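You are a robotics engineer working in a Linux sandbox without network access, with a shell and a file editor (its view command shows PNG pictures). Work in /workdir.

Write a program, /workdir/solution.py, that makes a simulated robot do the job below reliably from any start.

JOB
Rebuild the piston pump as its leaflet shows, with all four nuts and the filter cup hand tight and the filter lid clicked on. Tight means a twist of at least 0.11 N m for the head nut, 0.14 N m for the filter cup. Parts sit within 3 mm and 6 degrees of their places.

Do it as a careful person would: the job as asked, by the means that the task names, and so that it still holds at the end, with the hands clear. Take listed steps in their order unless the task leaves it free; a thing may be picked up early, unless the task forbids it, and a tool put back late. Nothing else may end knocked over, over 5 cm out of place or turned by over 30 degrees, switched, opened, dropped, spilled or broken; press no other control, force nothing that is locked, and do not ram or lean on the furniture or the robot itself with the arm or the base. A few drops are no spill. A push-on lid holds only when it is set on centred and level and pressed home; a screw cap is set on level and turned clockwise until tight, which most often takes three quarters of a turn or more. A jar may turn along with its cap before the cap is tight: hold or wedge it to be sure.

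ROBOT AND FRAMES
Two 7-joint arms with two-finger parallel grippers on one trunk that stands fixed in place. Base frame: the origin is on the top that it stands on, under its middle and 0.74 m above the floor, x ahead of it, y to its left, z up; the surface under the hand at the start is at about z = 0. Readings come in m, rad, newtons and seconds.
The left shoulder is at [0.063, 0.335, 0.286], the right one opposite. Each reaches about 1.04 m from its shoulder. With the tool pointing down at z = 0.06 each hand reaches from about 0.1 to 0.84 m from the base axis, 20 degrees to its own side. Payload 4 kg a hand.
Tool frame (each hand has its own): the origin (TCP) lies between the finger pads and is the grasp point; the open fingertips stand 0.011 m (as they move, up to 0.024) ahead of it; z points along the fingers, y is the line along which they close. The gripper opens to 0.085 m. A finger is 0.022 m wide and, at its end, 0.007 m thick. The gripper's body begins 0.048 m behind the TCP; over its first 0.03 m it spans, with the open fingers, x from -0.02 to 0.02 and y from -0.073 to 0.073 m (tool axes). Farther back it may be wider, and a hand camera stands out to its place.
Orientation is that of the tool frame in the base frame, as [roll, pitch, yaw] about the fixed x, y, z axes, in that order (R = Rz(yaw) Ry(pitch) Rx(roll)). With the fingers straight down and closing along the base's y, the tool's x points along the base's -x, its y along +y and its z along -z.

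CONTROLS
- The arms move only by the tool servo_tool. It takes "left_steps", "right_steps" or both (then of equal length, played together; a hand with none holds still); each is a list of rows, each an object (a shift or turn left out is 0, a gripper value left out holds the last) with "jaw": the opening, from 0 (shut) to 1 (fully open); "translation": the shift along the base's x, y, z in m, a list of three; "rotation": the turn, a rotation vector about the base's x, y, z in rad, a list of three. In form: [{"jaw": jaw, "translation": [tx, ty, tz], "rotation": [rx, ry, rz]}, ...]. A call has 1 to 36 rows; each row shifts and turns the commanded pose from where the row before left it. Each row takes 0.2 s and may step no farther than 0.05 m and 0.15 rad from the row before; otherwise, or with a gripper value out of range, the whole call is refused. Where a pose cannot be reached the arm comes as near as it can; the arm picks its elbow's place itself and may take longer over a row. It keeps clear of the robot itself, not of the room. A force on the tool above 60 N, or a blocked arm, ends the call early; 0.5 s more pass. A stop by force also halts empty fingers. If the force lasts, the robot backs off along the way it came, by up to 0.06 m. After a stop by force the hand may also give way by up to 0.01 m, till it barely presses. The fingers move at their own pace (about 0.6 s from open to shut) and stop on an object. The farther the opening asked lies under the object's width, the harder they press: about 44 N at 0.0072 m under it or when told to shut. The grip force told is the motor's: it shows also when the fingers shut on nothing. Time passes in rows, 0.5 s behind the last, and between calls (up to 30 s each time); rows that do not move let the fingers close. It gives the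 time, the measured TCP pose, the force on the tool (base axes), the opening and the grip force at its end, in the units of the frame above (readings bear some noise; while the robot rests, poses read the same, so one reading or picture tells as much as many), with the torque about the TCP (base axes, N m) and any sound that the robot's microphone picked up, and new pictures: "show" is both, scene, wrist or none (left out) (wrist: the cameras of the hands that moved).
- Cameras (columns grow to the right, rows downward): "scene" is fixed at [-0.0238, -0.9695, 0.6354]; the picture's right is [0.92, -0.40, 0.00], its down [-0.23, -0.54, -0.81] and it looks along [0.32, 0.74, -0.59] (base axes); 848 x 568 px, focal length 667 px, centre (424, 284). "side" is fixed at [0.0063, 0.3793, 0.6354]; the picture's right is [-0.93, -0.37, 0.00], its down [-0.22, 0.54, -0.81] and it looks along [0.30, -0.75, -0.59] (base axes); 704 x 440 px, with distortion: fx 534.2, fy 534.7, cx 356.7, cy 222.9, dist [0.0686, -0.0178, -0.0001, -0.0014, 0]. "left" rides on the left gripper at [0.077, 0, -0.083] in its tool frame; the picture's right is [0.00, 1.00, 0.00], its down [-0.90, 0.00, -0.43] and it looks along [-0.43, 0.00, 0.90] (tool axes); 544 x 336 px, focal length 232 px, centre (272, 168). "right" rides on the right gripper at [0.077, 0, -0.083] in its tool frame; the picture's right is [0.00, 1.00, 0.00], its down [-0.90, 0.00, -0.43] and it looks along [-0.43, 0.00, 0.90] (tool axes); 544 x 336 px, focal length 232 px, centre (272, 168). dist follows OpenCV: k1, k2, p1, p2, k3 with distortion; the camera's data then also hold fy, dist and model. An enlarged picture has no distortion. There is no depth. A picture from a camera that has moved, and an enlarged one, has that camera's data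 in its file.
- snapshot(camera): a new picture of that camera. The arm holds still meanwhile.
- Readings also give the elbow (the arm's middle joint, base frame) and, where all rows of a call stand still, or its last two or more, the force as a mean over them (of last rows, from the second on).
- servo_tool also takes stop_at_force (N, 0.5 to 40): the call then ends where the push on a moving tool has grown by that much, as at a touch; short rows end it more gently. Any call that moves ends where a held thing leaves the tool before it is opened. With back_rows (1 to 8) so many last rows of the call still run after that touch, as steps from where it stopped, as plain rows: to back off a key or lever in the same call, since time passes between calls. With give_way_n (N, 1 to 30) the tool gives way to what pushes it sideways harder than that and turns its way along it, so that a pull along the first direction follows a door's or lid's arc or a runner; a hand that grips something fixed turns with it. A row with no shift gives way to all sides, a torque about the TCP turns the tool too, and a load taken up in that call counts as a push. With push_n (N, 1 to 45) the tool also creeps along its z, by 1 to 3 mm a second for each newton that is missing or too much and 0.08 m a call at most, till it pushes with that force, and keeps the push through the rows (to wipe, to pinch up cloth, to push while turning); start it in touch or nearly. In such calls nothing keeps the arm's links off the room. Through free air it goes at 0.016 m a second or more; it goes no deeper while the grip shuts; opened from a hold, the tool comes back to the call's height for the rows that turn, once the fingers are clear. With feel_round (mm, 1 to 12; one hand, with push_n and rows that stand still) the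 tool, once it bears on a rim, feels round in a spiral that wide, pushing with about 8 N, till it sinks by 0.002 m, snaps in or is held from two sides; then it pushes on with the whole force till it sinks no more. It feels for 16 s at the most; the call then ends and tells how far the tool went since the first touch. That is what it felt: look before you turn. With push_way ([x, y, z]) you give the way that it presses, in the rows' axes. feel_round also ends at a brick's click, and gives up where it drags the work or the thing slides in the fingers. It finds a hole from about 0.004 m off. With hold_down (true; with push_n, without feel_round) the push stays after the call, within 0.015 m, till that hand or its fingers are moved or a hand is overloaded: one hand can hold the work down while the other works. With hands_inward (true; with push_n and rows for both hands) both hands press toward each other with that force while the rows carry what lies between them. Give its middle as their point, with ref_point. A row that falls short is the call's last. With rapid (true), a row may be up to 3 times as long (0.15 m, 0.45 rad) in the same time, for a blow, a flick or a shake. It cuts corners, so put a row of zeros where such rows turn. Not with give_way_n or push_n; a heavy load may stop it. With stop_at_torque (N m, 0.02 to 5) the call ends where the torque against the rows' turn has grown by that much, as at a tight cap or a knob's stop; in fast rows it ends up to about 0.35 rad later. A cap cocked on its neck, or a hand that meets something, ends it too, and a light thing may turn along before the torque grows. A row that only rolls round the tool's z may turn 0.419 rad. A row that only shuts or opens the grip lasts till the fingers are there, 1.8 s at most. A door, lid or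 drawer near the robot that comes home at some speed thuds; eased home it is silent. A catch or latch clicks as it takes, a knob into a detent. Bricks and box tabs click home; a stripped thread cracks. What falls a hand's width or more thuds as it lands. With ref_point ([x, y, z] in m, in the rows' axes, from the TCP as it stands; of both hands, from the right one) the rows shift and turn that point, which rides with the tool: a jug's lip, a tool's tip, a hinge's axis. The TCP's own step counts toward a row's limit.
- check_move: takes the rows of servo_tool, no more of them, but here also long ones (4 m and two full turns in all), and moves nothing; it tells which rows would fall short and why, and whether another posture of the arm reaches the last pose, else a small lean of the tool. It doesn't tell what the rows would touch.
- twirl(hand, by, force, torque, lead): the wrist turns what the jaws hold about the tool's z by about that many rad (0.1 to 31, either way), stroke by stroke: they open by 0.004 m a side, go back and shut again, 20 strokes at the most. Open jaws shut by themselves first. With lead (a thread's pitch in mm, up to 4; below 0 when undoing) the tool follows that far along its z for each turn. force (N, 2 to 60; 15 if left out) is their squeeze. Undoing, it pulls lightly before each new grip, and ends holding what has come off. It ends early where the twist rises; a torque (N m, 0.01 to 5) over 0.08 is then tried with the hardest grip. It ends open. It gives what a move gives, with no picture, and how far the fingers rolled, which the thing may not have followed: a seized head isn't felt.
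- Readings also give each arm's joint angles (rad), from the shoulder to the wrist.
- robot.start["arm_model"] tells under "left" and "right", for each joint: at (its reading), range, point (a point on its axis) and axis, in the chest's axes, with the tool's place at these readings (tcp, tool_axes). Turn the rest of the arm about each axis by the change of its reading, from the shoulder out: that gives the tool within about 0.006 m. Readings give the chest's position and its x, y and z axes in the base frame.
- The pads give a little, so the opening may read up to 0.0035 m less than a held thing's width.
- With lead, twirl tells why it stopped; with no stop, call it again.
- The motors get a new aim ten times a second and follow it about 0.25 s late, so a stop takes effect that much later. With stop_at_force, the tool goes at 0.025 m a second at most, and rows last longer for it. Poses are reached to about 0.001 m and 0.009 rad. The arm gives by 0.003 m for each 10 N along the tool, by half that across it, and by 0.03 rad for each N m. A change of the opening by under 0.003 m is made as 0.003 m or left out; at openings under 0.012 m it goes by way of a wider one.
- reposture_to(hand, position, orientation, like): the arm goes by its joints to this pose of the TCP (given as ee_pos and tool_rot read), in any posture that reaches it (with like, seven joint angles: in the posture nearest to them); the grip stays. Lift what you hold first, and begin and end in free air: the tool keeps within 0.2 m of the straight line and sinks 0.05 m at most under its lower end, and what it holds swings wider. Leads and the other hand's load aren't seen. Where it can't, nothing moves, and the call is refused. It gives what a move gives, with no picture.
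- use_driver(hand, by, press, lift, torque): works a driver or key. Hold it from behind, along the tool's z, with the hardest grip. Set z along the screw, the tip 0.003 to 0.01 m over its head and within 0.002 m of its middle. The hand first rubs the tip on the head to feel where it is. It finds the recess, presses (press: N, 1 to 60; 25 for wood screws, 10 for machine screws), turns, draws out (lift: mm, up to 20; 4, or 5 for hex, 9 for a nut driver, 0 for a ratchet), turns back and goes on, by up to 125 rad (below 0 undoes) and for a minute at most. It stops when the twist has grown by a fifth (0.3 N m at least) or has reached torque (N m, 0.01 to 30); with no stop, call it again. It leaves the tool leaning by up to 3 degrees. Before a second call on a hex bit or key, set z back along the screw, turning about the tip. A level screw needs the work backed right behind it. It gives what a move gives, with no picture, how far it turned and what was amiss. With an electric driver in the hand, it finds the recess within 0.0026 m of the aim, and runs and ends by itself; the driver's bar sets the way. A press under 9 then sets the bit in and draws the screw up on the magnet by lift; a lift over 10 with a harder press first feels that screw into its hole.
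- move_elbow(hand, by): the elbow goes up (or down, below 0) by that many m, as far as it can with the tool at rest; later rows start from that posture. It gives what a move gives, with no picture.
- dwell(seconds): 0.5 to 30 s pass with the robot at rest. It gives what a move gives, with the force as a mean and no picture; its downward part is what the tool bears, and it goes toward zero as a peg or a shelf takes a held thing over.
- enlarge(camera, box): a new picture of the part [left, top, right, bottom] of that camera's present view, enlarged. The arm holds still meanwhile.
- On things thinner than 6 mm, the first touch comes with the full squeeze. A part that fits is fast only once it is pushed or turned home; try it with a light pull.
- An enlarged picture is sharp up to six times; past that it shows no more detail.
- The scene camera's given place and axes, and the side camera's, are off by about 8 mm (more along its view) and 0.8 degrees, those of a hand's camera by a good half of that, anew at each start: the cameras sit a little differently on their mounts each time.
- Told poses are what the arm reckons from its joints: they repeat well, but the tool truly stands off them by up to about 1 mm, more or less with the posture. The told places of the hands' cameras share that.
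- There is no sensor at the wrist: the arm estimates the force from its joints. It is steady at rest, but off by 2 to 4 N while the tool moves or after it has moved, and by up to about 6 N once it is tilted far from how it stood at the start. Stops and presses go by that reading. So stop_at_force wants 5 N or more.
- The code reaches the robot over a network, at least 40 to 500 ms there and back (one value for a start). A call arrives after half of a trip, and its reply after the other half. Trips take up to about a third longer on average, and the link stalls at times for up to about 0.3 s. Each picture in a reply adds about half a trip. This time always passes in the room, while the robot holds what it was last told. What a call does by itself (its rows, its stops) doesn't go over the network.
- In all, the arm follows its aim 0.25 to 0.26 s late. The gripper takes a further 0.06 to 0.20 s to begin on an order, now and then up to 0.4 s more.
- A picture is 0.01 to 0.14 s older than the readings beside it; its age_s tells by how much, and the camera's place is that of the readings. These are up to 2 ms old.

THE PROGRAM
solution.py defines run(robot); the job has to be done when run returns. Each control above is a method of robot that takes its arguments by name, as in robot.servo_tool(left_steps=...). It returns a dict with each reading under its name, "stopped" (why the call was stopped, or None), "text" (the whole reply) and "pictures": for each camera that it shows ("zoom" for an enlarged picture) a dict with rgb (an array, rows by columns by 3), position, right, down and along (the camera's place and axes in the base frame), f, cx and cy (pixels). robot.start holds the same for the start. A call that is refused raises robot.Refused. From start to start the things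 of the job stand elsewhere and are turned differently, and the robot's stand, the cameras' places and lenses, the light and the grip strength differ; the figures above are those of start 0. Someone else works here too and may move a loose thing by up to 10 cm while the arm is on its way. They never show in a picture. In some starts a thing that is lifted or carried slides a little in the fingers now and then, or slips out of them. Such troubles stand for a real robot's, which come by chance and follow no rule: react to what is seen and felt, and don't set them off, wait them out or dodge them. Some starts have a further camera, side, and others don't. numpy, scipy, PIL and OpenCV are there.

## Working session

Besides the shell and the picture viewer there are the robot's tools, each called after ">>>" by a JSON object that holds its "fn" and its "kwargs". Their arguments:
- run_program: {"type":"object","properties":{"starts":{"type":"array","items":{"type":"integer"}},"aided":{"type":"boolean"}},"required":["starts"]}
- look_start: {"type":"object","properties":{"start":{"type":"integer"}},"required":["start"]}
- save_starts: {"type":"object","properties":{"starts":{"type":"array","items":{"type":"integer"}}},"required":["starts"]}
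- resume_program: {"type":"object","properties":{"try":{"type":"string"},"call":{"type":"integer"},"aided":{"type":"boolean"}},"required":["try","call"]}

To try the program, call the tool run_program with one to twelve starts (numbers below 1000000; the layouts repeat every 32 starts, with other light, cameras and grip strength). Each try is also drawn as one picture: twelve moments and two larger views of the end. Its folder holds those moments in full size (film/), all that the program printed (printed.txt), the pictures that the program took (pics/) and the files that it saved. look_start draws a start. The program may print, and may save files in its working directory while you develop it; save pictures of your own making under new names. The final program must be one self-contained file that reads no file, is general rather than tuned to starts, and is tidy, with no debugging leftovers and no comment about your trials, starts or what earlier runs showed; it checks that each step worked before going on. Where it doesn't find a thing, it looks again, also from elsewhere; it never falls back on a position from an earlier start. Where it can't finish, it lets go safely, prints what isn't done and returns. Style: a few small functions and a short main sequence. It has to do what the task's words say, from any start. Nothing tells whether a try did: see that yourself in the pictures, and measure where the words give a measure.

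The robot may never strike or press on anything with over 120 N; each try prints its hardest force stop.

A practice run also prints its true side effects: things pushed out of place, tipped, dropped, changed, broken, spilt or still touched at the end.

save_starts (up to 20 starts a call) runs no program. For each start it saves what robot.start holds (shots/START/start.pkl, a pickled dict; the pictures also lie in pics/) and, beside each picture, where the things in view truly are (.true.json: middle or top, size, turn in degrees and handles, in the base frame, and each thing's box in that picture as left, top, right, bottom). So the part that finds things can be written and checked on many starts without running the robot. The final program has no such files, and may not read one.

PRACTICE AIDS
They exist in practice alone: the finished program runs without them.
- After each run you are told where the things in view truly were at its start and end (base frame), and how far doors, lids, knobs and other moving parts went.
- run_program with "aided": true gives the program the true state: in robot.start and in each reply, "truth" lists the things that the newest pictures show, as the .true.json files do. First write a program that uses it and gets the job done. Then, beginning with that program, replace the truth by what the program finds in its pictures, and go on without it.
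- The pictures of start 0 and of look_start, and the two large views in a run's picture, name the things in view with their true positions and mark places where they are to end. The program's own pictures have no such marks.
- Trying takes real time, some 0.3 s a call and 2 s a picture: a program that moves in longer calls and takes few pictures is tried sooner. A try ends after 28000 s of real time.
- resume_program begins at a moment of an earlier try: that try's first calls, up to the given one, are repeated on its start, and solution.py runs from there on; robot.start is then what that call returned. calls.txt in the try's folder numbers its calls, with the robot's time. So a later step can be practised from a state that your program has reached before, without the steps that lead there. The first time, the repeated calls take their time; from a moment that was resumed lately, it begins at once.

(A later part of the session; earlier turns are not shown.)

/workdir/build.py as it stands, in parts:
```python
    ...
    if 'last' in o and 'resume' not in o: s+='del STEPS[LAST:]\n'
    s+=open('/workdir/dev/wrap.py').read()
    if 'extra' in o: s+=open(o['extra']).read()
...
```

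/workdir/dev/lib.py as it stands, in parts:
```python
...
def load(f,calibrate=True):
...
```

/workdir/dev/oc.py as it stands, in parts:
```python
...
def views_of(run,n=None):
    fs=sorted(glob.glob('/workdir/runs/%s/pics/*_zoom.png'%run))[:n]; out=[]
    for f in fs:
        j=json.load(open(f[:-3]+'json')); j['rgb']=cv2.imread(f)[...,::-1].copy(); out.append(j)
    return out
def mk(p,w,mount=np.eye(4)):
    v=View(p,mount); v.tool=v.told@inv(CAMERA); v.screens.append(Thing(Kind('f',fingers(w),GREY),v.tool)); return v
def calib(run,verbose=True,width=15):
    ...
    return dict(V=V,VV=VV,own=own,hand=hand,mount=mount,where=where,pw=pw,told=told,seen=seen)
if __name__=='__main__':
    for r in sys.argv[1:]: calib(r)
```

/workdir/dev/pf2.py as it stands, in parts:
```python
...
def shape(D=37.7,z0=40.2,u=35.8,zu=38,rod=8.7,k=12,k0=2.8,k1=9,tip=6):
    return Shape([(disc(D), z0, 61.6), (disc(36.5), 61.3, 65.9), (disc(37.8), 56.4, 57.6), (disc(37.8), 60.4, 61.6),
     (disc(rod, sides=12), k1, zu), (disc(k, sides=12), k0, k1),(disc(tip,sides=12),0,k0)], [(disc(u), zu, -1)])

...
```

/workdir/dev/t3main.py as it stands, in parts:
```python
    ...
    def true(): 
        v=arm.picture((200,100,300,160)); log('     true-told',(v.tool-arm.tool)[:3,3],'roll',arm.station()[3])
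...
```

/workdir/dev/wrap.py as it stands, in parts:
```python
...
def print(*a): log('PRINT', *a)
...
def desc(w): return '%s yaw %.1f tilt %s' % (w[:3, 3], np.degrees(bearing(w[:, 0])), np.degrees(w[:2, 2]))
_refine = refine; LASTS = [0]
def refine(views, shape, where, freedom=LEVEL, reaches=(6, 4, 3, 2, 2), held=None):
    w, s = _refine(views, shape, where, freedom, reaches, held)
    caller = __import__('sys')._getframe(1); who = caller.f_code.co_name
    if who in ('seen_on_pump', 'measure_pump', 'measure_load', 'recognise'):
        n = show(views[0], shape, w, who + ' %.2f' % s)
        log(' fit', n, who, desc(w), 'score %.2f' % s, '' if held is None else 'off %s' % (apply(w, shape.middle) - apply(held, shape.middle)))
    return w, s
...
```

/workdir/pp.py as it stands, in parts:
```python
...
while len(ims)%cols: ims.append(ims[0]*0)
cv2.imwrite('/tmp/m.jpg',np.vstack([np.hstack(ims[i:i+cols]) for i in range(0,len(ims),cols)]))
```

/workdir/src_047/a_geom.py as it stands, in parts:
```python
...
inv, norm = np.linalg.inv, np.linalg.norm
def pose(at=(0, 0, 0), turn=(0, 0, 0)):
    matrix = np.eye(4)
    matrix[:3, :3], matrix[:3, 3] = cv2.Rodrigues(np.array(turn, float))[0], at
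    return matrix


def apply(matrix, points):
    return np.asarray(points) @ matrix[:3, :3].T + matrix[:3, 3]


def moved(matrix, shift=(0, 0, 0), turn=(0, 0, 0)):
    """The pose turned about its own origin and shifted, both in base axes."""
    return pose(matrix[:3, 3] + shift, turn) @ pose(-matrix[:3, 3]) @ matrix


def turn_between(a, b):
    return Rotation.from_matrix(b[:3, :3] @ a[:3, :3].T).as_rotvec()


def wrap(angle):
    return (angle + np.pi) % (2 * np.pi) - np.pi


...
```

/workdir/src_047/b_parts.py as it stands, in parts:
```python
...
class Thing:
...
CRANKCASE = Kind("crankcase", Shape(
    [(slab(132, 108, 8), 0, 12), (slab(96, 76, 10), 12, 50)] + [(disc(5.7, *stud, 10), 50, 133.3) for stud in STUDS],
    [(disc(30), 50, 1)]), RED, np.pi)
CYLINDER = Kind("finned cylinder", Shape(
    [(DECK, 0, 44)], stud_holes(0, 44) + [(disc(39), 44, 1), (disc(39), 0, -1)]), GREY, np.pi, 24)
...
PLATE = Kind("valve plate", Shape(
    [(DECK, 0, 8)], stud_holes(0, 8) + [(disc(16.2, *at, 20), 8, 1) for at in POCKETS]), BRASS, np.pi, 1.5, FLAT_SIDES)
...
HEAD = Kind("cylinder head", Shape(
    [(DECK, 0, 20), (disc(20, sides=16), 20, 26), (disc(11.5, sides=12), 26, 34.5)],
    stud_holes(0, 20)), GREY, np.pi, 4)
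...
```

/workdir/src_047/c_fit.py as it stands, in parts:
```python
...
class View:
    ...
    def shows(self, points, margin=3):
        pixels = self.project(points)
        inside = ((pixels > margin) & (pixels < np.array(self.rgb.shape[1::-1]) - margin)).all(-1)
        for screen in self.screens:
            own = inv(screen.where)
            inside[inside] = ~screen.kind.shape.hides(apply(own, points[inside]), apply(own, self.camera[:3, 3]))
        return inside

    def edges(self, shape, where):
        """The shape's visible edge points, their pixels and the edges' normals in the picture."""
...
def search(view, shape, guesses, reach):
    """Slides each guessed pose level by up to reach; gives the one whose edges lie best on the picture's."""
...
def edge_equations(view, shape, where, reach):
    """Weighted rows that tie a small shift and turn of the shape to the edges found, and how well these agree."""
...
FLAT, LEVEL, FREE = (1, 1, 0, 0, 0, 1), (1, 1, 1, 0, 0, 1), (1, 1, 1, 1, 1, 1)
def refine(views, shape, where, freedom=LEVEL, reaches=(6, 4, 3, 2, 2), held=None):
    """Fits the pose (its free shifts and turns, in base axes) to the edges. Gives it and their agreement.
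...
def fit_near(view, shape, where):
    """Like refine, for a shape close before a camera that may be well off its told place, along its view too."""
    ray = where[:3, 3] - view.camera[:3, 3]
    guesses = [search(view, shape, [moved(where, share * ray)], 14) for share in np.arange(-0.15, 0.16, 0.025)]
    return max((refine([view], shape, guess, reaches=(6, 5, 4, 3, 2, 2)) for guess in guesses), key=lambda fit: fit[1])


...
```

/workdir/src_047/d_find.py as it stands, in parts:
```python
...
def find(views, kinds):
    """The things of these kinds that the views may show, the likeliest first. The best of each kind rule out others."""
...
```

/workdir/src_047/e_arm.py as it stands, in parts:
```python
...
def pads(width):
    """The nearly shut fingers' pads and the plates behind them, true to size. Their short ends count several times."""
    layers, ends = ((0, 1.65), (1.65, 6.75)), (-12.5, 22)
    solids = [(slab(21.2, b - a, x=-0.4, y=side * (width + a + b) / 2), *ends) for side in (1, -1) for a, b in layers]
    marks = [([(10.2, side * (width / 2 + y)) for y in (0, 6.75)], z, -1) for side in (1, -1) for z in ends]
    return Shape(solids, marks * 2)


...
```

```bash
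cd /workdir && for d in runs/04[147]_* runs/036_*; do [ -f $d/log.txt ] && echo "$(basename $d) $(grep -m1 '^ mount' $d/log.txt | cut -c7-120) || $(grep '^ calib \[' $d/log.txt | tail -1 | cut -c7-140)"; done | sed 's/ tilt \[0. 0.\]//; s/  */ /g' | cut -c1-200
```

```text
041_start128 [ 1.87 -2.3 4.33] [-5.07 1.82 0.52] pump [ 329.67 -305.6 0. ] yaw -89.9 || [0. 0. 0.] 0.6 ['0.75', '0.72', '0.68', '0.70', '0.56', '0.68', '0.72']
041_start129 [-1.24 -2.53 10.36] [ 1.54 -1.74 1.99] pump [ 331.25 -204.63 0. ] yaw -89.9 || [0. 0. 0.] 0.4 ['0.57', '0.65', '0.61', '0.54', '0.45', '0.56', '0.63', '0.62']
041_start130 [-1.67 -0.83 10.12] [10.84 5.59 -2.61] pump [ 329.62 -105.16 0. ] yaw -89.9 || [ 0. -0. 0.] 0.1 ['0.62', '0.66', '0.59', '0.56', '0.60', '0.66']
041_start131 [0.72 1.83 1.51] [ 3.9 -6.61 2.32] pump [278.94 -55.17 0. ] yaw -90.0 || [-0. -0. 0.] -0.1 ['0.73', '0.72', '0.65', '0.67', '0.69', '0.71']
041_start133 [-2.43 -0.81 -7.16] [ 3.4 2.53 -15.39] pump [ 329.5 -205.66 0. ] yaw -89.8 || [0. 0. 0.] 0.2 ['0.65', '0.72', '0.65', '0.57', '0.48', '0.65', '0.63', '0.68']
041_start134 [-5.98 1.8 3.45] [-5.6 -6.22 11.18] pump [ 330.56 -206.1 0. ] yaw -90.0 || [0. 0. 0.] 0.4 ['0.73', '0.73', '0.66', '0.61', '0.55', '0.61', '0.70', '0.70']
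041_start135 [-3.48 -0.98 -4.01] [-9.44 -0.79 -2.66] pump [ 330.95 -105.73 0. ] yaw -90.0 || [0. 0. 0.] -0.1 ['0.67', '0.69', '0.62', '0.64', '0.63', '0.69']
041_start136 [ 6.86 3.78 -11. ] [ 8.32 -0.67 -3.58] pump [280.77 -54.2 0. ] yaw -90.1 || [-0. -0. 0.] -1.5 ['0.66', '0.68', '0.63', '0.65', '0.66', '0.69']
041_start142 [ 1.13 3.4 -2.4 ] [13.19 -6.54 5.99] pump [279.55 -56.65 0. ] yaw -90.0 || [-0. 0. 0.] -0.6 ['0.72', '0.68', '0.67', '0.64', '0.62', '0.66']
041_start149 [-2.32 0.18 -4.05] [-10.97 2.91 -8.99] pump [ 331.36 -104.8 0. ] yaw -90.0 || [ 0. -0.01 0. ] -0.2 ['0.64', '0.69', '0.61', '0.53', '0.53', '0.54']
041_start155 [-5.64 -1.24 5.83] [-9.35 -4.11 8.89] pump [280.14 -54.26 0. ] yaw -89.7 || [ 0. -0. 0.] 0.0 ['0.66', '0.68', '0.73', '0.62', '0.64', '0.71']
041_start157 [-2.91 -1.74 8.06] [-3.29 -0.69 6.52] pump [281.5 -54.68 0. ] yaw -90.2 || [0. 0.01 0. ] -0.5 ['0.49', '0.46', '0.49', '0.54', '0.40', '0.46']
044_start174 [ 5.33 -2.72 8.55] [ 9.39 2.23 -4.49] pump [281.99 -54.48 0. ] yaw -90.1 || [-0. 0. 0.] -1.2 ['0.70', '0.73', '0.65', '0.65', '0.68', '0.70']
044_start175 [ 2.31 1.4 -8.78] [ 2.75 -8.67 -5.12] pump [ 330.53 -105.02 0. ] yaw -90.0 || [-0. -0.01 0. ] 1.8 ['0.73', '0.71', '0.63', '0.49', '0.57', '0.58']
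044_start176 [4.06 4.4 2.01] [4.97 3.89 1.55] pump [ 329.61 -105.69 0. ] yaw -89.9 || [ 0. -0. 0.] -0.1 ['0.65', '0.64', '0.60', '0.61', '0.61', '0.65']
044_start177 [-6.01 1.01 4.87] [1.62 4.99 3.42] pump [ 329.24 -204.46 0. ] yaw -90.1 || [0. 0. 0.] 0.2 ['0.66', '0.67', '0.64', '0.67', '0.56', '0.47', '0.60', '0.56']
044_start178 [ 2.29 -1.31 -7.27] [ 1.34 -0.77 4.18] pump [329.03 -56.79 0. ] yaw -90.4 || [0. 0.01 0. ] -0.3 ['0.67', '0.63', '0.52', '0.53', '0.48']
044_start179 [2.4 5.54 0.91] [ 0.41 -4.1 1.15] pump [ 330.82 -104.92 0. ] yaw -90.0 || [-0. -0. 0.] 1.0 ['0.72', '0.72', '0.64', '0.55', '0.61', '0.67']
044_start180 [ 1.31 2.18 -4.31] [ 0.13 -5.7 4.29] pump [ 330.92 -404.34 0. ] yaw -90.0 || [ 0. -0. 0.] 0.1 ['0.63', '0.72', '0.64', '0.67', '0.63', '0.70', '0.67', '0.60']
044_start182 [ 1.64 0.37 -1.02] [ 2.9 -1.13 -4.32] pump [ 330.21 -104.01 0. ] yaw -89.9 || [ 0. -0. 0.] -0.2 ['0.72', '0.67', '0.67', '0.67', '0.64', '0.70']
044_start183 [ 4.45 3.19 -7.91] [ 0.61 -2.71 -9.53] pump [ 330.96 -204. 0. ] yaw -90.0 || [ 0. -0. 0.] 0.0 ['0.67', '0.73', '0.63', '0.62', '0.48', '0.57', '0.53', '0.64']
044_start184 [-1.54 0.44 5.38] [-4.13 -3.66 -2.5 ] pump [ 330.89 -105.25 0. ] yaw -89.9 || [-0. -0. 0.] 0.3 ['0.74', '0.73', '0.62', '0.71', '0.69', '0.69']
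044_start185 [ 4.48 3.36 -7.71] [ 6.3 6.62 -8.95] pump [280.29 -54.66 0. ] yaw -90.0 || [ 0. -0. 0.] 0.6 ['0.58', '0.71', '0.59', '0.64', '0.69', '0.70']
044_start186 [-0.68 -0.15 -8.62] [-4.07 8.72 0.39] pump [ 329.97 -402.88 0. ] yaw -90.0 || [0. 0. 0.] -0.8 ['0.75', '0.79', '0.69', '0.69', '0.59', '0.69', '0.61', '0.64']
047_start187 [-2.67 0.83 4.89] [12.24 4.77 1.41] pump [280.49 -54.63 0. ] yaw -90.0 || [0. 0. 0.] -1.3 ['0.69', '0.66', '0.64', '0.62', '0.64', '0.66']
047_start188 [-5.03 4.06 -5.42] [-0.68 5.96 2.29] pump [ 280.41 -453.36 0. ] yaw -89.9 || [ 0. -0. 0.] -0.5 ['0.61', '0.66', '0.64', '0.63', '0.66', '0.61', '0.62']
047_start190 [ 0. 0.52 -6.43] [-6.1 -2.54 1.33] pump [ 329.91 -205.24 0. ] yaw -90.0 || [ 0. -0. 0.] -0.9 ['0.59', '0.70', '0.61', '0.56', '0.53', '0.53', '0.62', '0.60']
047_start191 [2.58 1.66 0.49] [ 0.67 -7.04 5.28] pump [ 330.73 -404.07 0. ] yaw -90.0 || [-0. 0. 0.] -0.7 ['0.71', '0.76', '0.70', '0.60', '0.63', '0.66', '0.33', '0.63']
047_start196 [0.7 2.57 6.44] [-8.02 -7.9 -3.55] pump [ 329.79 -105.66 0. ] yaw -90.0 || [-0. 0. 0.] 0.7 ['0.68', '0.64', '0.58', '0.57', '0.62', '0.57']
047_start201 [-2.72 1.17 -8.03] [ 1.12 -2.82 -3.32] pump [ 329.73 -155.06 -0. ] yaw -90.0 || [ 0. -0. 0.] 0.5 ['0.73', '0.69', '0.65', '0.59', '0.63', '0.63', '0.70']
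047_start202 [-2.77 4.17 7.8 ] [-11.21 9.49 6.81] pump [ 330.5 -104.14 0. ] yaw -89.9 || [ 0. -0. 0.] -0.8 ['0.72', '0.67', '0.63', '0.73', '0.65']
047_start203 [ 1.48 6.14 -2.3 ] [7.08 3.58 4.05] pump [279.53 -53.12 0. ] yaw -90.1 || [-0. -0. 0.] -0.2 ['0.73', '0.73', '0.66', '0.65', '0.61', '0.66']
047_start204 [1.13 5.75 2.79] [-7.05 -8.21 -0.2 ] pump [ 329.81 -204.38 0. ] yaw -89.9 || [0. 0.01 0. ] -1.0 ['0.70', '0.69', '0.62', '0.64', '0.60', '0.39', '0.57', '0.49']
047_start205 [-2.33 -1.52 2.59] [ 4.58 -7.23 -2.54] pump [ 329.04 -105.19 0. ] yaw -90.0 || [-0. 0. 0.] 0.4 ['0.65', '0.66', '0.59', '0.61', '0.52', '0.64']
047_start211 [-0.12 -5.2 2.9 ] [ 0.26 -4.32 0.29] pump [ 330.14 -105.99 0. ] yaw -90.0 || [ 0. -0. 0.] 0.9 ['0.70', '0.56', '0.61', '0.64', '0.58', '0.70']
047_start213 [ 1.06 -0.58 5.69] [ 0.17 -0.12 5.52] pump [ 330.01 -106.16 0. ] yaw -90.0 || [-0. 0. 0.] 0.5 ['0.64', '0.68', '0.62', '0.63', '0.65', '0.66']
036_start102 [-3.75 5.46 2.74] [-10.61 -5.45 -7.61] pump [ 329.38 -203.73 0. ] yaw -89.9 || [0. 0.06 0. ] 1.7 ['0.65', '0.69', '0.62', '0.52', '0.48', '0.49', '0.42', '0.62']
036_start110 [ 0.18 1.83 -6.1 ] [ 2.51 -1.11 0.65] pump [280.6 -55.1 0. ] yaw -90.0 || [-0.02 -0.03 0. ] -0.7 ['0.71', '0.69', '0.63', '0.67', '0.65', '0.72']
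036_start113 [ 1.09 2.68 -7.12] [ 1.11 4.12 -9.36] pump [ 329.45 -204.35 0. ] yaw -90.0 || [ 0.01 -0. 0. ] 0.3 ['0.64', '0.71', '0.65', '0.59', '0.52', '0.67', '0.64', '0.67']
036_start114 [ 2.98 0.63 -2.32] [3.67 5.04 0.8 ] pump [329.96 -54.3 0. ] yaw -89.8 || [0.05 0.01 0. ] -1.2 ['0.64', '0.67', '0.67', '0.63', '0.64']
036_start115 [0.39 2.38 6.64] [1.5 4.21 4.85] pump [ 330.25 -103.54 0. ] yaw -90.0 || [-0.04 -0.03 0. ] 0.5 ['0.71', '0.71', '0.67', '0.69', '0.55', '0.68']
036_start116 [ 0.11 1.87 -8.82] [1.37 4.24 2.59] pump [ 330.68 -404.17 0. ] yaw -90.0 || [ 0.02 -0. 0. ] 0.8 ['0.71', '0.77', '0.68', '0.63', '0.52', '0.67', '0.68', '0.65']
036_start118 [-3.58 3.09 -3.28] [-4.42 6.98 -2.71] pump [ 330.07 -104.35 0. ] yaw -90.1 || [-0.05 -0. 0. ] 0.9 ['0.66', '0.70', '0.62', '0.64', '0.55', '0.67']
036_start119 [-2.08 1.54 -9.92] [3.18 7.08 2.56] pump [ 331.06 -204.69 0. ] yaw -89.9 || [0.01 0. 0. ] 0.8 ['0.63', '0.68', '0.65', '0.60', '0.55', '0.61', '0.63', '0.66']
036_start120 [-5.78 3.98 -2.32] [ 6.39 2.32 -5.73] pump [ 331.18 -103.94 0. ] yaw -89.9 || [-0.03 -0.05 0. ] -1.2 ['0.73', '0.70', '0.67', '0.71', '0.58', '0.65']
036_start121 [-2.31 2.51 -2.96] [-1.15 2.79 0.77] pump [279.68 -54.77 0. ] yaw -89.9 || [-0.05 -0.01 0. ] 0.1 ['0.56', '0.60', '0.58', '0.58', '0.54', '0.60']
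036_start125 [ 2.12 -4.42 -1.73] [-5.12 -6.65 -0.66] pump [279.79 -55.79 0. ] yaw -89.8 || [-0.02 0.03 0. ] 0.5 ['0.65', '0.65', '0.57', '0.54', '0.62', '0.60']
036_start85 [ 1.92 6.12 10.3 ] [-0.88 2.63 2.9 ] pump [ 330.28 -103.38 0. ] yaw -90.0 || [-0.04 0.01 0. ] -0.1 ['0.59', '0.63', '0.61', '0.59', '0.59', '0.61']
```

```bash
cd /workdir/dev && cat > oc2.py <<'EOF'
from oc import *
def fit_mount2(views, shape, where, told, seen, wz=0, init=False, n=10, verbose=False):
    mount, errors = np.eye(4), np.zeros((len(views), 3))
    if init: mount=pose(told-seen)
    stiffness = np.repeat([0.01, 0.01, 0.05, 2, 5], [3, 3, 3, 3, errors.size])
    across = np.r_[40 * np.c_[np.eye(2), -seen[:2] / seen[2]],[[0,0,wz]]]
    for slide, reach in list(zip((25, 20, 12, 6, 0, 0, 0, 0, 0, 0), (5, 5, 5, 4, 5, 4, 3, 2, 2, 2)))+[(0,2)]*(n-10):
        point = apply(inv(mount), told)
        rows = [np.c_[np.zeros((3, 6)), across, np.cross(point, across) / 100, np.zeros((3, errors.size))]]
        shifts = [across @ (point-seen)]
        ag=[]
        for view, error, own in zip(views, errors, np.eye(len(views)) * (not slide)):
            view.camera, there = view.told @ mount, moved(where, error)
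            near = search(view, shape, [there], slide) if slide else there
            points, slopes, shift, a = edge_equations(view, shape, near, reach); ag.append(a)
            local, local_slopes = apply(inv(view.camera), points), slopes @ view.camera[:3, :3]
            rows.append(np.c_[np.c_[slopes, np.cross(points - where[:3, 3], slopes) / 100] * FLAT,
                              -local_slopes, -np.cross(local, local_slopes) / 100, np.kron(own, slopes)])
            shifts.append(shift + slopes @ (near - there)[:3, 3])
        rows, shifts = np.vstack(rows), np.concatenate(shifts)
        off = np.r_[np.zeros(6), mount[:3, 3], 100 * turn_between(np.eye(4), mount), errors.ravel()]
        step = np.linalg.solve(rows.T @ rows + np.diag(stiffness), rows.T @ shifts - stiffness * off)
        where, mount = moved(where, step[:3], step[3:6] / 100), mount @ pose(step[6:9], step[9:12] / 100)
        errors += step[12:].reshape(-1, 3)
        if verbose: print('  ',mount[:3,3],turn_between(np.eye(4),mount)*1e3,np.array(ag))
    q=apply(inv(mount),told)
    print(' wz',wz,'init',init,mount[:3,3],turn_between(np.eye(4),mount)*1e3,'res %.1f'%(seen[2]-q[2]),where[:3,3],np.array(ag),'mean %.3f'%np.mean(ag),'err z',errors[:,2])
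    return mount, where
if __name__=='__main__':
  for r in sys.argv[1:]:
    C=calib(r); print(' told-seen',C['told']-C['seen'],C['told'],[v.camera[:3,3].round() for v in C['VV']])
    fit_mount2(C['VV'],CRANKCASE.shape,C['pw'],C['told'],C['seen'],0,False,14,True)
    for wz,init in ((0,True),(10,True),(40,True)): fit_mount2(C['VV'],CRANKCASE.shape,C['pw'],C['told'],C['seen'],wz,init,14)
EOF
python oc2.py 051_start1013 051_start1014
```

```text
051_start1013 fingers 0.63 mount [  1.59  -1.17 -17.79] [-6.65 -4.4  -4.73] res [0.   0.01 0.  ] -4.2 pump [ 329.45 -104.59    0.  ] ['0.62', '0.58', '0.56', '0.47', '0.48', '0.51']
 told-seen [  1.07   0.33 -13.75] [ -0.    19.57 114.14] [array([ 429., -426.,  492.]), array([ 414., -181.,  493.]), array([252.,   2., 493.]), array([252., -71., 342.]), array([388., -55., 297.]), array([ 345., -189.,  342.])]
   [  1.8    0.53 -12.91] [ 1.84 -5.01 -9.37] [0.38 0.22 0.37 0.22 0.15 0.22]
   [  1.64  -0.92 -16.45] [-6.81 -4.64 -2.38] [0.5  0.52 0.37 0.4  0.33 0.4 ]
   [  1.58  -1.05 -16.98] [-7.21 -4.15 -4.27] [0.59 0.6  0.53 0.57 0.51 0.59]
   [  1.6  -1.1 -17.1] [-7.49 -4.24 -4.24] [0.58 0.63 0.53 0.58 0.52 0.6 ]
   [  1.62  -1.19 -17.58] [-7.04 -4.6  -4.43] [0.57 0.62 0.51 0.58 0.52 0.59]
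   [  1.62  -1.17 -17.66] [-6.79 -4.62 -4.59] [0.62 0.64 0.55 0.61 0.55 0.62]
   [  1.6   -1.15 -17.7 ] [-6.61 -4.5  -4.72] [0.62 0.65 0.56 0.61 0.57 0.63]
   [  1.6   -1.17 -17.75] [-6.68 -4.44 -4.69] [0.63 0.65 0.57 0.61 0.58 0.63]
   [  1.59  -1.17 -17.78] [-6.68 -4.42 -4.71] [0.63 0.65 0.57 0.62 0.59 0.63]
   [  1.59  -1.17 -17.79] [-6.65 -4.4  -4.73] [0.63 0.65 0.57 0.61 0.59 0.64]
   [  1.59  -1.17 -17.79] [-6.63 -4.4  -4.74] [0.63 0.65 0.57 0.62 0.59 0.64]
   [  1.59  -1.17 -17.79] [-6.62 -4.4  -4.76] [0.63 0.65 0.57 0.62 0.59 0.64]
   [  1.59  -1.17 -17.8 ] [-6.6  -4.4  -4.78] [0.63 0.65 0.57 0.62 0.59 0.64]
   [  1.59  -1.16 -17.8 ] [-6.59 -4.4  -4.79] [0.63 0.65 0.57 0.62 0.59 0.64]
 wz 0 init False [  1.59  -1.16 -17.8 ] [-6.59 -4.4  -4.79] res -4.2 [ 329.46 -104.58    0.  ] [0.63 0.65 0.57 0.62 0.59 0.64] mean 0.616 err z [-0.09 -0.13 -0.25 -0.47 -0.57 -0.47]
 wz 0 init True [  1.59  -1.16 -17.8 ] [-6.59 -4.4  -4.79] res -4.2 [ 329.46 -104.58    0.  ] [0.63 0.65 0.57 0.62 0.59 0.64] mean 0.616 err z [-0.09 -0.13 -0.25 -0.47 -0.57 -0.47]
 wz 10 init True [  1.58  -0.12 -14.03] [-3.16 -4.68 -4.87] res -0.3 [ 329.01 -104.98    0.  ] [0.61 0.64 0.55 0.56 0.53 0.58] mean 0.578 err z [-0.65 -0.72 -0.97 -1.71 -1.87 -1.6 ]
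 wz 40 init True [  1.58  -0.03 -13.71] [-2.77 -4.71 -4.98] res -0.0 [ 328.97 -105.01    0.  ] [0.61 0.64 0.55 0.55 0.52 0.57] mean 0.572 err z [-0.69 -0.76 -1.01 -1.76 -1.92 -1.68]
051_start1014 fingers 0.68 mount [ -0.6   -4.69 -15.27] [-6.39  2.62 -1.61] res [0. 0. 0.] -5.2 pump [ 330.36 -104.62    0.  ] ['0.63', '0.58', '0.60', '0.60', '0.57', '0.65']
 told-seen [ -0.21  -2.93 -10.24] [ -0.    19.57 114.14] [array([ 434., -426.,  490.]), array([ 416., -179.,  490.]), array([251.,   4., 491.]), array([247., -73., 341.]), array([392., -55., 296.]), array([ 348., -194.,  342.])]
   [ -0.63  -3.05 -11.36] [ 1.6   2.82 -1.8 ] [0.34 0.31 0.4  0.26 0.21 0.13]
   [ -0.66  -4.39 -14.39] [-5.78  3.01 -2.18] [0.54 0.56 0.52 0.45 0.31 0.45]
   [ -0.63  -4.72 -14.98] [-7.08  2.86 -1.67] [0.63 0.62 0.58 0.61 0.56 0.66]
   [ -0.68  -4.81 -15.14] [-7.52  3.16 -2.13] [0.61 0.58 0.58 0.63 0.58 0.68]
   [ -0.58  -4.74 -15.14] [-6.91  2.55 -1.49] [0.57 0.65 0.57 0.62 0.58 0.67]
   [ -0.58  -4.71 -15.16] [-6.67  2.49 -1.47] [0.64 0.66 0.6  0.63 0.59 0.68]
   [ -0.58  -4.69 -15.17] [-6.48  2.55 -1.53] [0.65 0.67 0.61 0.64 0.6  0.68]
   [ -0.59  -4.69 -15.24] [-6.46  2.59 -1.56] [0.65 0.67 0.62 0.64 0.61 0.68]
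   [ -0.59  -4.69 -15.26] [-6.41  2.62 -1.58] [0.65 0.67 0.62 0.64 0.61 0.68]
   [ -0.6   -4.69 -15.27] [-6.39  2.62 -1.61] [0.65 0.67 0.62 0.64 0.61 0.68]
   [ -0.6   -4.69 -15.27] [-6.38  2.62 -1.63] [0.66 0.67 0.62 0.64 0.61 0.68]
   [ -0.6   -4.69 -15.27] [-6.38  2.62 -1.62] [0.66 0.67 0.62 0.64 0.62 0.68]
   [ -0.6   -4.69 -15.27] [-6.38  2.62 -1.62] [0.66 0.67 0.62 0.64 0.62 0.68]
   [ -0.6   -4.69 -15.27] [-6.38  2.62 -1.62] [0.66 0.67 0.62 0.64 0.62 0.68]
 wz 0 init False [ -0.6   -4.69 -15.27] [-6.38  2.62 -1.62] res -5.2 [ 330.36 -104.62    0.  ] [0.66 0.67 0.62 0.64 0.62 0.68] mean 0.648 err z [-0.12  0.03 -0.16 -0.11 -0.49 -0.22]
 wz 0 init True [ -0.6   -4.69 -15.27] [-6.38  2.62 -1.62] res -5.2 [ 330.36 -104.62    0.  ] [0.66 0.67 0.62 0.64 0.62 0.68] mean 0.648 err z [-0.12  0.03 -0.16 -0.11 -0.49 -0.22]
 wz 10 init True [ -0.53  -3.24 -10.66] [-1.8   2.2  -2.07] res -0.5 [ 329.82 -105.16    0.  ] [0.61 0.64 0.59 0.57 0.54 0.6 ] mean 0.591 err z [-0.74 -0.79 -0.97 -1.9  -2.35 -1.83]
 wz 40 init True [ -0.52  -3.1  -10.24] [-1.32  2.12 -2.19] res -0.0 [ 329.76 -105.19    0.  ] [0.6  0.63 0.58 0.56 0.52 0.59] mean 0.579 err z [-0.78 -0.85 -1.03 -1.99 -2.39 -1.89]
```

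>>> {"fn": "save_starts", "kwargs": {"starts": [1013,1014,1018]}}

```text
shots/1013: start.pkl, pics/000_scene.true.json, pics/000_right.true.json, pics/000_left.true.json, pics/000_side.true.json
shots/1014: start.pkl, pics/000_scene.true.json, pics/000_right.true.json, pics/000_left.true.json, pics/000_side.true.json
shots/1018: start.pkl, pics/000_scene.true.json, pics/000_right.true.json, pics/000_left.true.json, pics/000_side.true.json
```

```bash
cd /workdir/dev && cat > oc3.py <<'EOF'
from oc import *
ims=[]
for r in sys.argv[1:]:
    P=views_of(r,15); own=mk(P[14],15); own.screens=[]; shape=pads(15)
    hand,score=fit_near(own,shape,own.tool)
    im=own.rgb.astype(np.uint8).copy(); S=2; im=cv2.resize(im,None,fx=S,fy=S,interpolation=cv2.INTER_CUBIC)
    for p in own.edges(shape,hand)[1]: cv2.circle(im,tuple((((p+.5)*S-.5)*16).round().astype(int).tolist()),14,(0,255,0),-1,cv2.LINE_AA,4)
    cv2.putText(im,'%s %.2f'%(r,score),(4,20),0,0.7,(255,255,0)); ims.append(cv2.resize(im,(900,int(900*im.shape[0]/im.shape[1]))))
    print(r,P[14]['f'],im.shape,(inv(own.tool)@hand)[:3,3],turn_between(own.tool,hand))
h=max(i.shape[0] for i in ims); ims=[np.pad(i,((0,h-i.shape[0]),(0,0),(0,0))) for i in ims]
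cv2.imwrite('/tmp/m.jpg',np.vstack([np.hstack(ims[k:k+2]) for k in range(0,len(ims),2)])[...,::-1])
EOF
python oc3.py 051_start1013 051_start1014 051_start1012 051_start1015
```

```text
051_start1013 583.0 (672, 1088, 3) [-5.62 -1.09 12.55] [-0. -0. -0.]
051_start1014 583.0 (672, 1088, 3) [-7.06  0.2   7.98] [ 0.  0. -0.]
051_start1012 583.0 (672, 1088, 3) [ 2.27  2.58 -4.5 ] [-0.  0. -0.]
051_start1015 583.0 (672, 1088, 3) [ 0.42 -2.45  2.33] [ 0. -0. -0.]
```

View /tmp/m.jpg

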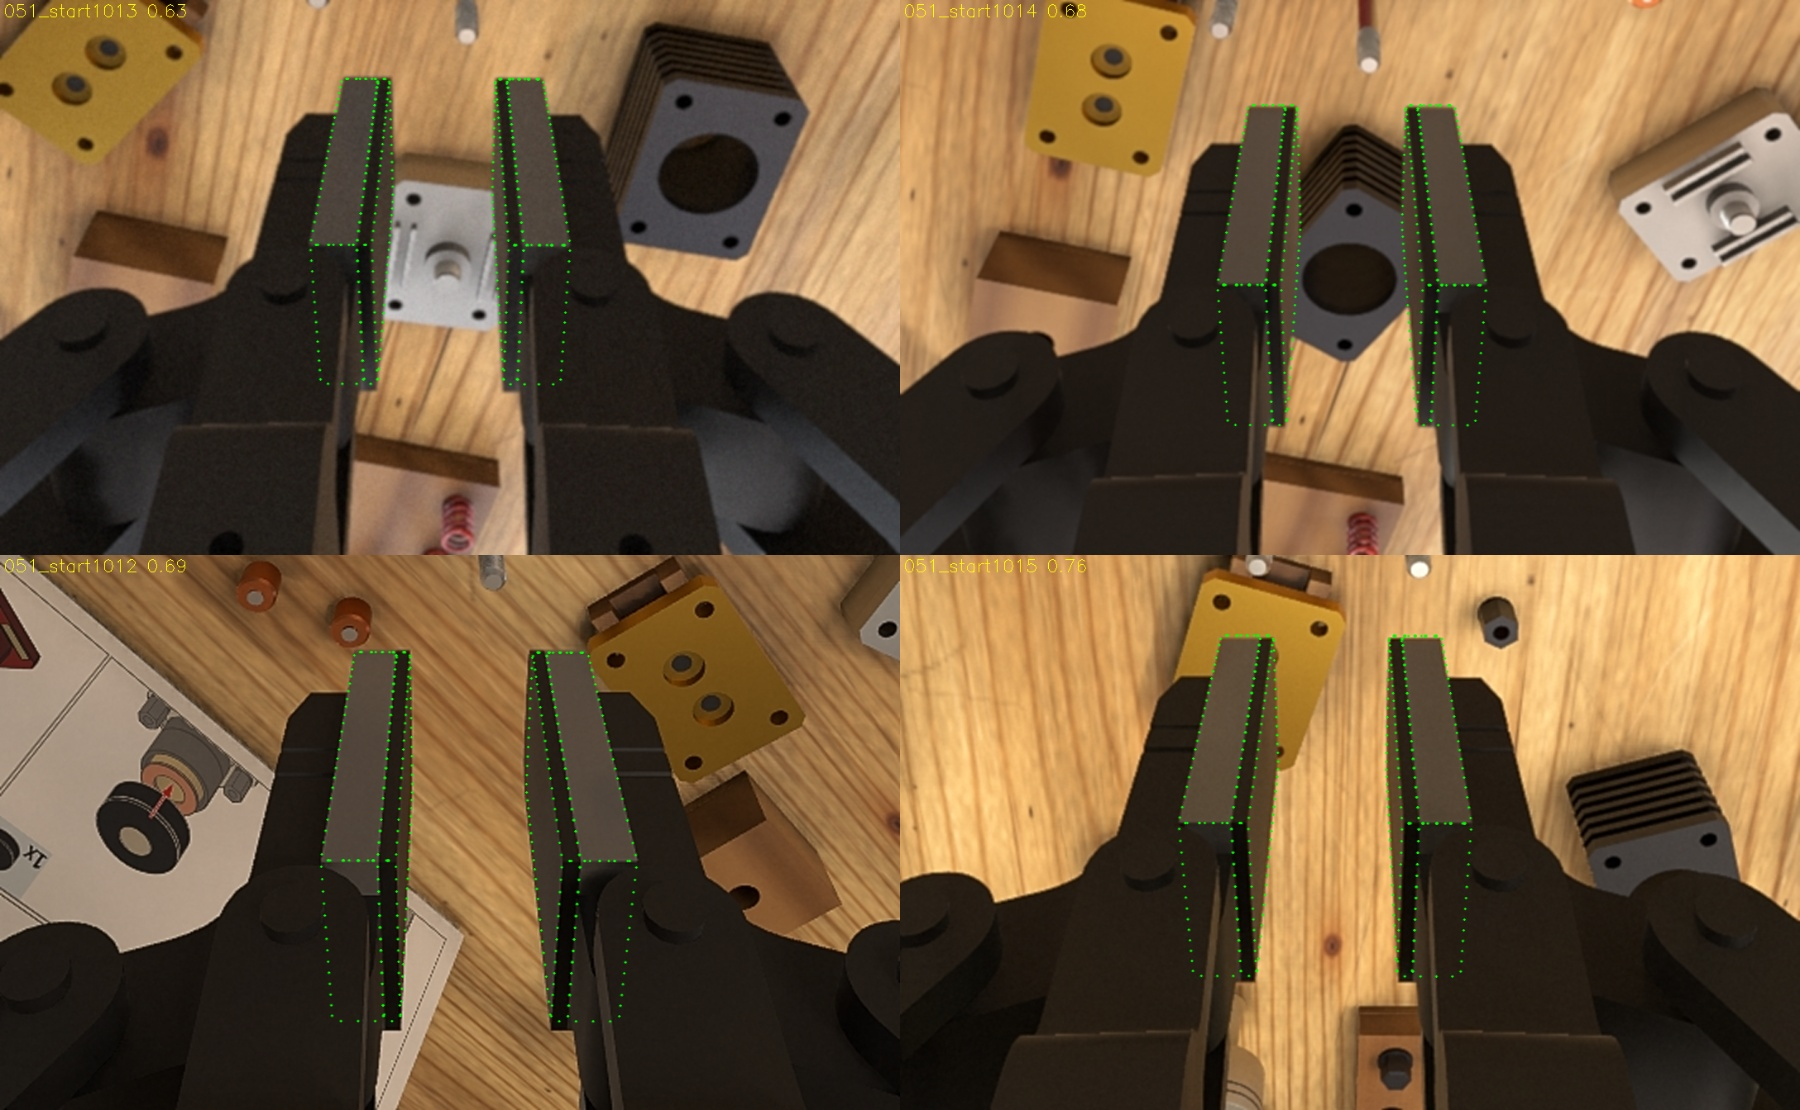

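```bash
cd /workdir && python - <<'EOF'
import json,glob,pickle,numpy as np
for s in (1013,1014,1018):
    T=json.load(open('shots/%d/pics/000_scene.true.json'%s)); T=T if isinstance(T,list) else T.get('things',T)
    print(s,[(t['name'],t.get('centre'),t.get('foot_top_z')) for t in T if 'crank' in t['name'] or 'plate' in t['name']])
    S=pickle.load(open('shots/%d/start.pkl'%s,'rb')); p=S['pictures']['right']; print({k:v for k,v in p.items() if k!='rgb'}); print(S['chest position'],S['chest axes'],S['right_ee_pos'])
print(open('runs/051_start1013/pics/'+sorted(__import__('os').listdir('runs/051_start1013/pics'))[2]).read()[:900] if 0 else '')
EOF
ls runs/051_start1013/pics | head -5; cat runs/051_start1013/pics/$(ls runs/051_start1013/pics | grep zoom.json | head -1)
```

```text
1013 [('valve plate', [0.431, 0.041, 0.016], [0.012, 0.02]), ('short plate rest', [0.431, 0.041, 0.006], [0.0, 0.012]), ('pump crankcase', [0.338, -0.105, 0.067], [0.0, 0.134])]
{'position': array([ 0.2933, -0.4853,  0.4192]), 'right': array([ 0.0012,  1.    , -0.001 ]), 'down': array([ 9.026e-01, -7.000e-04,  4.307e-01]), 'along': array([ 0.4307, -0.0014, -0.9026]), 'f': 232.5, 'cx': 272.0, 'cy': 168.0, 'age_s': 0.086}
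[0.0002, -0.0003, 0.2859] [[1.0, 0.0004, 0.0], [-0.0004, 1.0, 0.0], [0.0, 0.0, 1.0]] [0.3682, -0.4853, 0.343]
1014 [('valve plate', [0.388, 0.026, 0.016], [0.012, 0.02]), ('short plate rest', [0.388, 0.026, 0.006], [0.0, 0.012]), ('pump crankcase', [0.338, -0.105, 0.067], [0.0, 0.134])]
{'position': array([ 0.3541, -0.533 ,  0.4197]), 'right': array([-2.e-03,  1.e+00,  7.e-04]), 'down': array([0.9019, 0.0015, 0.4319]), 'along': array([ 0.4319,  0.0016, -0.9019]), 'f': 232.5, 'cx': 272.0, 'cy': 168.0, 'age_s': 0.029}
[-0.0001, -0.0, 0.2858] [[1.0, 0.0004, 0.0], [-0.0004, 1.0, 0.0], [0.0, 0.0, 1.0]] [0.4288, -0.5321, 0.3411]
1018 [('valve plate', [0.29, -0.231, 0.016], [0.012, 0.02])]
{'position': array([ 0.0886, -0.6618,  0.3941]), 'right': array([4.e-04, 1.e+00, 6.e-04]), 'down': array([ 9.023e-01, -6.000e-04,  4.312e-01]), 'along': array([ 4.312e-01,  3.000e-04, -9.023e-01]), 'f': 232.5, 'cx': 272.0, 'cy': 168.0, 'age_s': 0.047}
[0.0003, 0.0001, 0.286] [[1.0, 0.0, 0.0], [0.0, 1.0, 0.0], [0.0, 0.0, 1.0]] [0.1664, -0.662, 0.3115]

000_left.json
000_left.png
000_right.json
000_right.png
000_scene.json
{"position": [0.0668, -0.6944, 0.4776], "right": [-0.9998, -0.0164, -0.0024], "down": [-0.0159, 0.9021, 0.4311], "along": [-0.0049, 0.4311, -0.9023], "f": 465.0, "cx": 272.0, "cy": 272.0, "age_s": 0.093}
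```

```bash
cd /workdir/dev && cat > oc4.py <<'EOF'
from oc import *
for r in sys.argv[1:]:
    C=calib(r); P=views_of(r,26); m=C['mount']
    for k,p in enumerate(P):
        if k==14: continue
        v=mk(p,85 if k<15 else 60,m)
        if k>15: v.screens=[]
        if v.shows(apply(C['where'],np.array([[0,0,50.]])))[0]:
            w,s=refine([v],CRANKCASE.shape,search(v,CRANKCASE.shape,[C['where']],5),LEVEL,(8,6,5,4,3,2,2))
            if s>0.4: print('  pump',k,'f',p['f'],'dist %.0f'%norm(v.camera[:3,3]-apply(w,(0,0,50))),(w-C['where'])[:3,3],'%.2f'%s)
    V=[mk(p,85,m) for p in P[:14]]
    for v in V: v.screens.append(Thing(CRANKCASE,C['where']))
    for kind in (CYLINDER,HEAD,PLATE):
        t=find(V,[kind])[0]
        for k,p in enumerate(P):
            v=mk(p,85,m)
            if k!=14 and v.shows(t.corners).mean()>0.8:
                w,s=refine([v],kind.shape,search(v,kind.shape,[t.where],5),LEVEL,(8,6,5,4,3,2,2))
                if s>0.5: print('  ',kind.name,k,'f',p['f'],'dist %.0f'%norm(v.camera[:3,3]-t.middle),(w-t.where)[:3,3],'%.2f'%s)
EOF
python oc4.py 051_start1013 051_start1014 051_start1015
```

```text
051_start1013 fingers 0.63 mount [  1.59  -1.17 -17.79] [-6.65 -4.4  -4.73] res [0.   0.01 0.  ] -4.2 pump [ 329.45 -104.59    0.  ] ['0.62', '0.58', '0.56', '0.47', '0.48', '0.51']
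  pump 5 f 465.0 dist 457 [ 0.44  0.31 -0.59] 0.65
  pump 9 f 465.0 dist 463 [ 0.01  0.12 -1.01] 0.57
  pump 11 f 465.0 dist 304 [-0.67 -0.08 -0.8 ] 0.62
  pump 12 f 465.0 dist 259 [ 0.26  0.44 -0.75] 0.59
  pump 13 f 465.0 dist 305 [ 0.12 -0.66 -0.81] 0.64
  pump 18 f 507.3 dist 239 [ 0.07  0.43 -1.06] 0.51
   finned cylinder 9 f 465.0 dist 474 [-0.61 -0.32 -2.36] 0.75
   finned cylinder 10 f 465.0 dist 504 [ 1.54  0.29 -3.12] 0.73
   finned cylinder 15 f 578.7 dist 192 [-0.96 -0.18 -1.16] 0.76
   finned cylinder 16 f 479.3 dist 148 [-0.93 -0.06 -0.94] 0.75
   cylinder head 8 f 465.0 dist 510 [ 0.   -0.01 -0.03] 0.60
   valve plate 6 f 465.0 dist 551 [ 0.38  0.74 -2.02] 0.61
   valve plate 7 f 465.0 dist 504 [ 0.47 -0.53  4.13] 0.71
   valve plate 8 f 465.0 dist 558 [-0.41 -0.05 -1.68] 0.73
051_start1014 fingers 0.68 mount [ -0.6   -4.69 -15.27] [-6.39  2.62 -1.61] res [0. 0. 0.] -5.2 pump [ 330.36 -104.62    0.  ] ['0.63', '0.58', '0.60', '0.60', '0.57', '0.65']
  pump 5 f 465.0 dist 454 [0.55 0.24 0.13] 0.67
  pump 9 f 465.0 dist 461 [-0.24  0.2  -0.22] 0.62
  pump 11 f 465.0 dist 305 [-0.28 -0.09 -0.14] 0.64
  pump 12 f 465.0 dist 259 [ 0.09  0.08 -0.65] 0.62
  pump 13 f 465.0 dist 306 [-0.05 -0.21 -0.34] 0.68
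  pump 18 f 500.8 dist 238 [ 0.35 -0.16 -0.13] 0.55
  pump 24 f 574.4 dist 264 [-0.11  0.   -0.55] 0.42
   finned cylinder 8 f 465.0 dist 505 [ 0.45 -0.89 -3.91] 0.78
   finned cylinder 15 f 574.4 dist 192 [ 0.35 -0.27 -0.34] 0.81
   finned cylinder 16 f 462.3 dist 145 [ 0.32 -0.69 -0.45] 0.77
   cylinder head 9 f 465.0 dist 496 [ 0.24  0.29 -0.36] 0.58
   cylinder head 10 f 465.0 dist 494 [ 0.08 -0.29 -1.36] 0.54
   valve plate 6 f 465.0 dist 557 [-0.38  1.23 -1.63] 0.63
   valve plate 8 f 465.0 dist 548 [-0.87 -0.04  0.75] 0.66
   valve plate 11 f 465.0 dist 369 [-0.02 -0.3   0.23] 0.68
   valve plate 13 f 465.0 dist 396 [ 0.29  0.68 -1.17] 0.81
051_start1015 fingers 0.76 mount [ 2.06  1.95 -2.21] [ 5.15  2.9  -1.78] res [0. 0. 0.] -0.2 pump [ 330.44 -206.15    0.  ] ['0.62', '0.68', '0.67', '0.66', '0.59', '0.64', '0.64', '0.68']
  pump 4 f 465.0 dist 498 [-0.41  0.3   0.16] 0.74
  pump 5 f 465.0 dist 441 [-0.06  0.23  0.3 ] 0.68
  pump 9 f 465.0 dist 487 [-0.18  0.23 -0.16] 0.66
  pump 10 f 465.0 dist 587 [ 2.92 -1.44 -3.68] 0.65
  pump 11 f 465.0 dist 296 [-0.23 -0.1  -0.09] 0.68
  pump 12 f 465.0 dist 252 [-0.01 -0.23 -0.21] 0.68
  pump 13 f 465.0 dist 295 [-0.12 -0.25 -0.11] 0.73
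  pump 16 f 465.0 dist 525 [ 0.81 -2.13 -2.85] 0.63
  pump 17 f 465.0 dist 433 [0.26 0.14 0.18] 0.69
  pump 21 f 465.0 dist 423 [-1.06  0.01 -0.6 ] 0.71
  pump 22 f 465.0 dist 507 [ 0.02 -0.41 -1.22] 0.72
   finned cylinder 9 f 465.0 dist 468 [ 0.06  0.07 -0.82] 0.81
   finned cylinder 10 f 465.0 dist 497 [ 0.48  0.06 -1.6 ] 0.82
   cylinder head 5 f 465.0 dist 559 [2.26 0.42 3.64] 0.64
   cylinder head 9 f 465.0 dist 529 [0.46 0.67 1.88] 0.71
   cylinder head 10 f 465.0 dist 525 [ 0.15 -0.58 -0.75] 0.67
   cylinder head 16 f 465.0 dist 490 [-0.75 -0.48 -0.24] 0.65
   cylinder head 17 f 465.0 dist 508 [1.37 0.68 2.65] 0.70
```

```bash
cd /workdir && python - <<'EOF'
s=open('dev/wrap.py').read()
s=s.replace("""'' if held is None else 'off %s' % (apply(w, shape.middle) - apply(held, shape.middle)))""","""'' if held is None else 'off %s' % (apply(w, shape.middle) - apply(held, shape.middle)), true_near(apply(w, shape.middle)))""")
s=s.replace("_refine = refine; LASTS","""def true_near(m):
    T = [t for t in SPY[0].truth if 'centre' in t]
    if not T: return ''
    t = min(T, key=lambda t: norm(np.array(t['centre']) * 1e3 - m))
    return 'TRUE %s %s z %s' % (t['name'], np.array(t['centre']) * 1e3, np.array(t['foot_top_z']) * 1e3)
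_refine = refine; LASTS""")
open('dev/wrap.py','w').write(s)
EOF
cat build.py | head -40; python build.py last=4 limit=800
```

```text
"""build.py [final] [last=N] [resume=path] [extra=file] [keep=1]"""
import sys,glob
o=dict(a.split('=') if '=' in a else (a,1) for a in sys.argv[1:])
s=''.join(open(f).read() for f in sorted(glob.glob('/workdir/src/[a-z]_*.py')))
if 'final' not in o:
    s+='\nRESUME=%r\nLAST=%s\nKEEP=%s\nNOSCREW=%s\nLIMIT=%s\n'%(open(o['resume'],'rb').read() if 'resume' in o else None,o.get('last'),o.get('keep',0),o.get('noscrew',0),o.get('limit',3000))
    if 'last' in o and 'resume' not in o: s+='del STEPS[LAST:]\n'
    s+=open('/workdir/dev/wrap.py').read()
    if 'extra' in o: s+=open(o['extra']).read()
compile(s,'solution.py','exec'); open('/workdir/solution.py','w').write(s); print(len(s.split('\n')),'lines')
1513 lines
```

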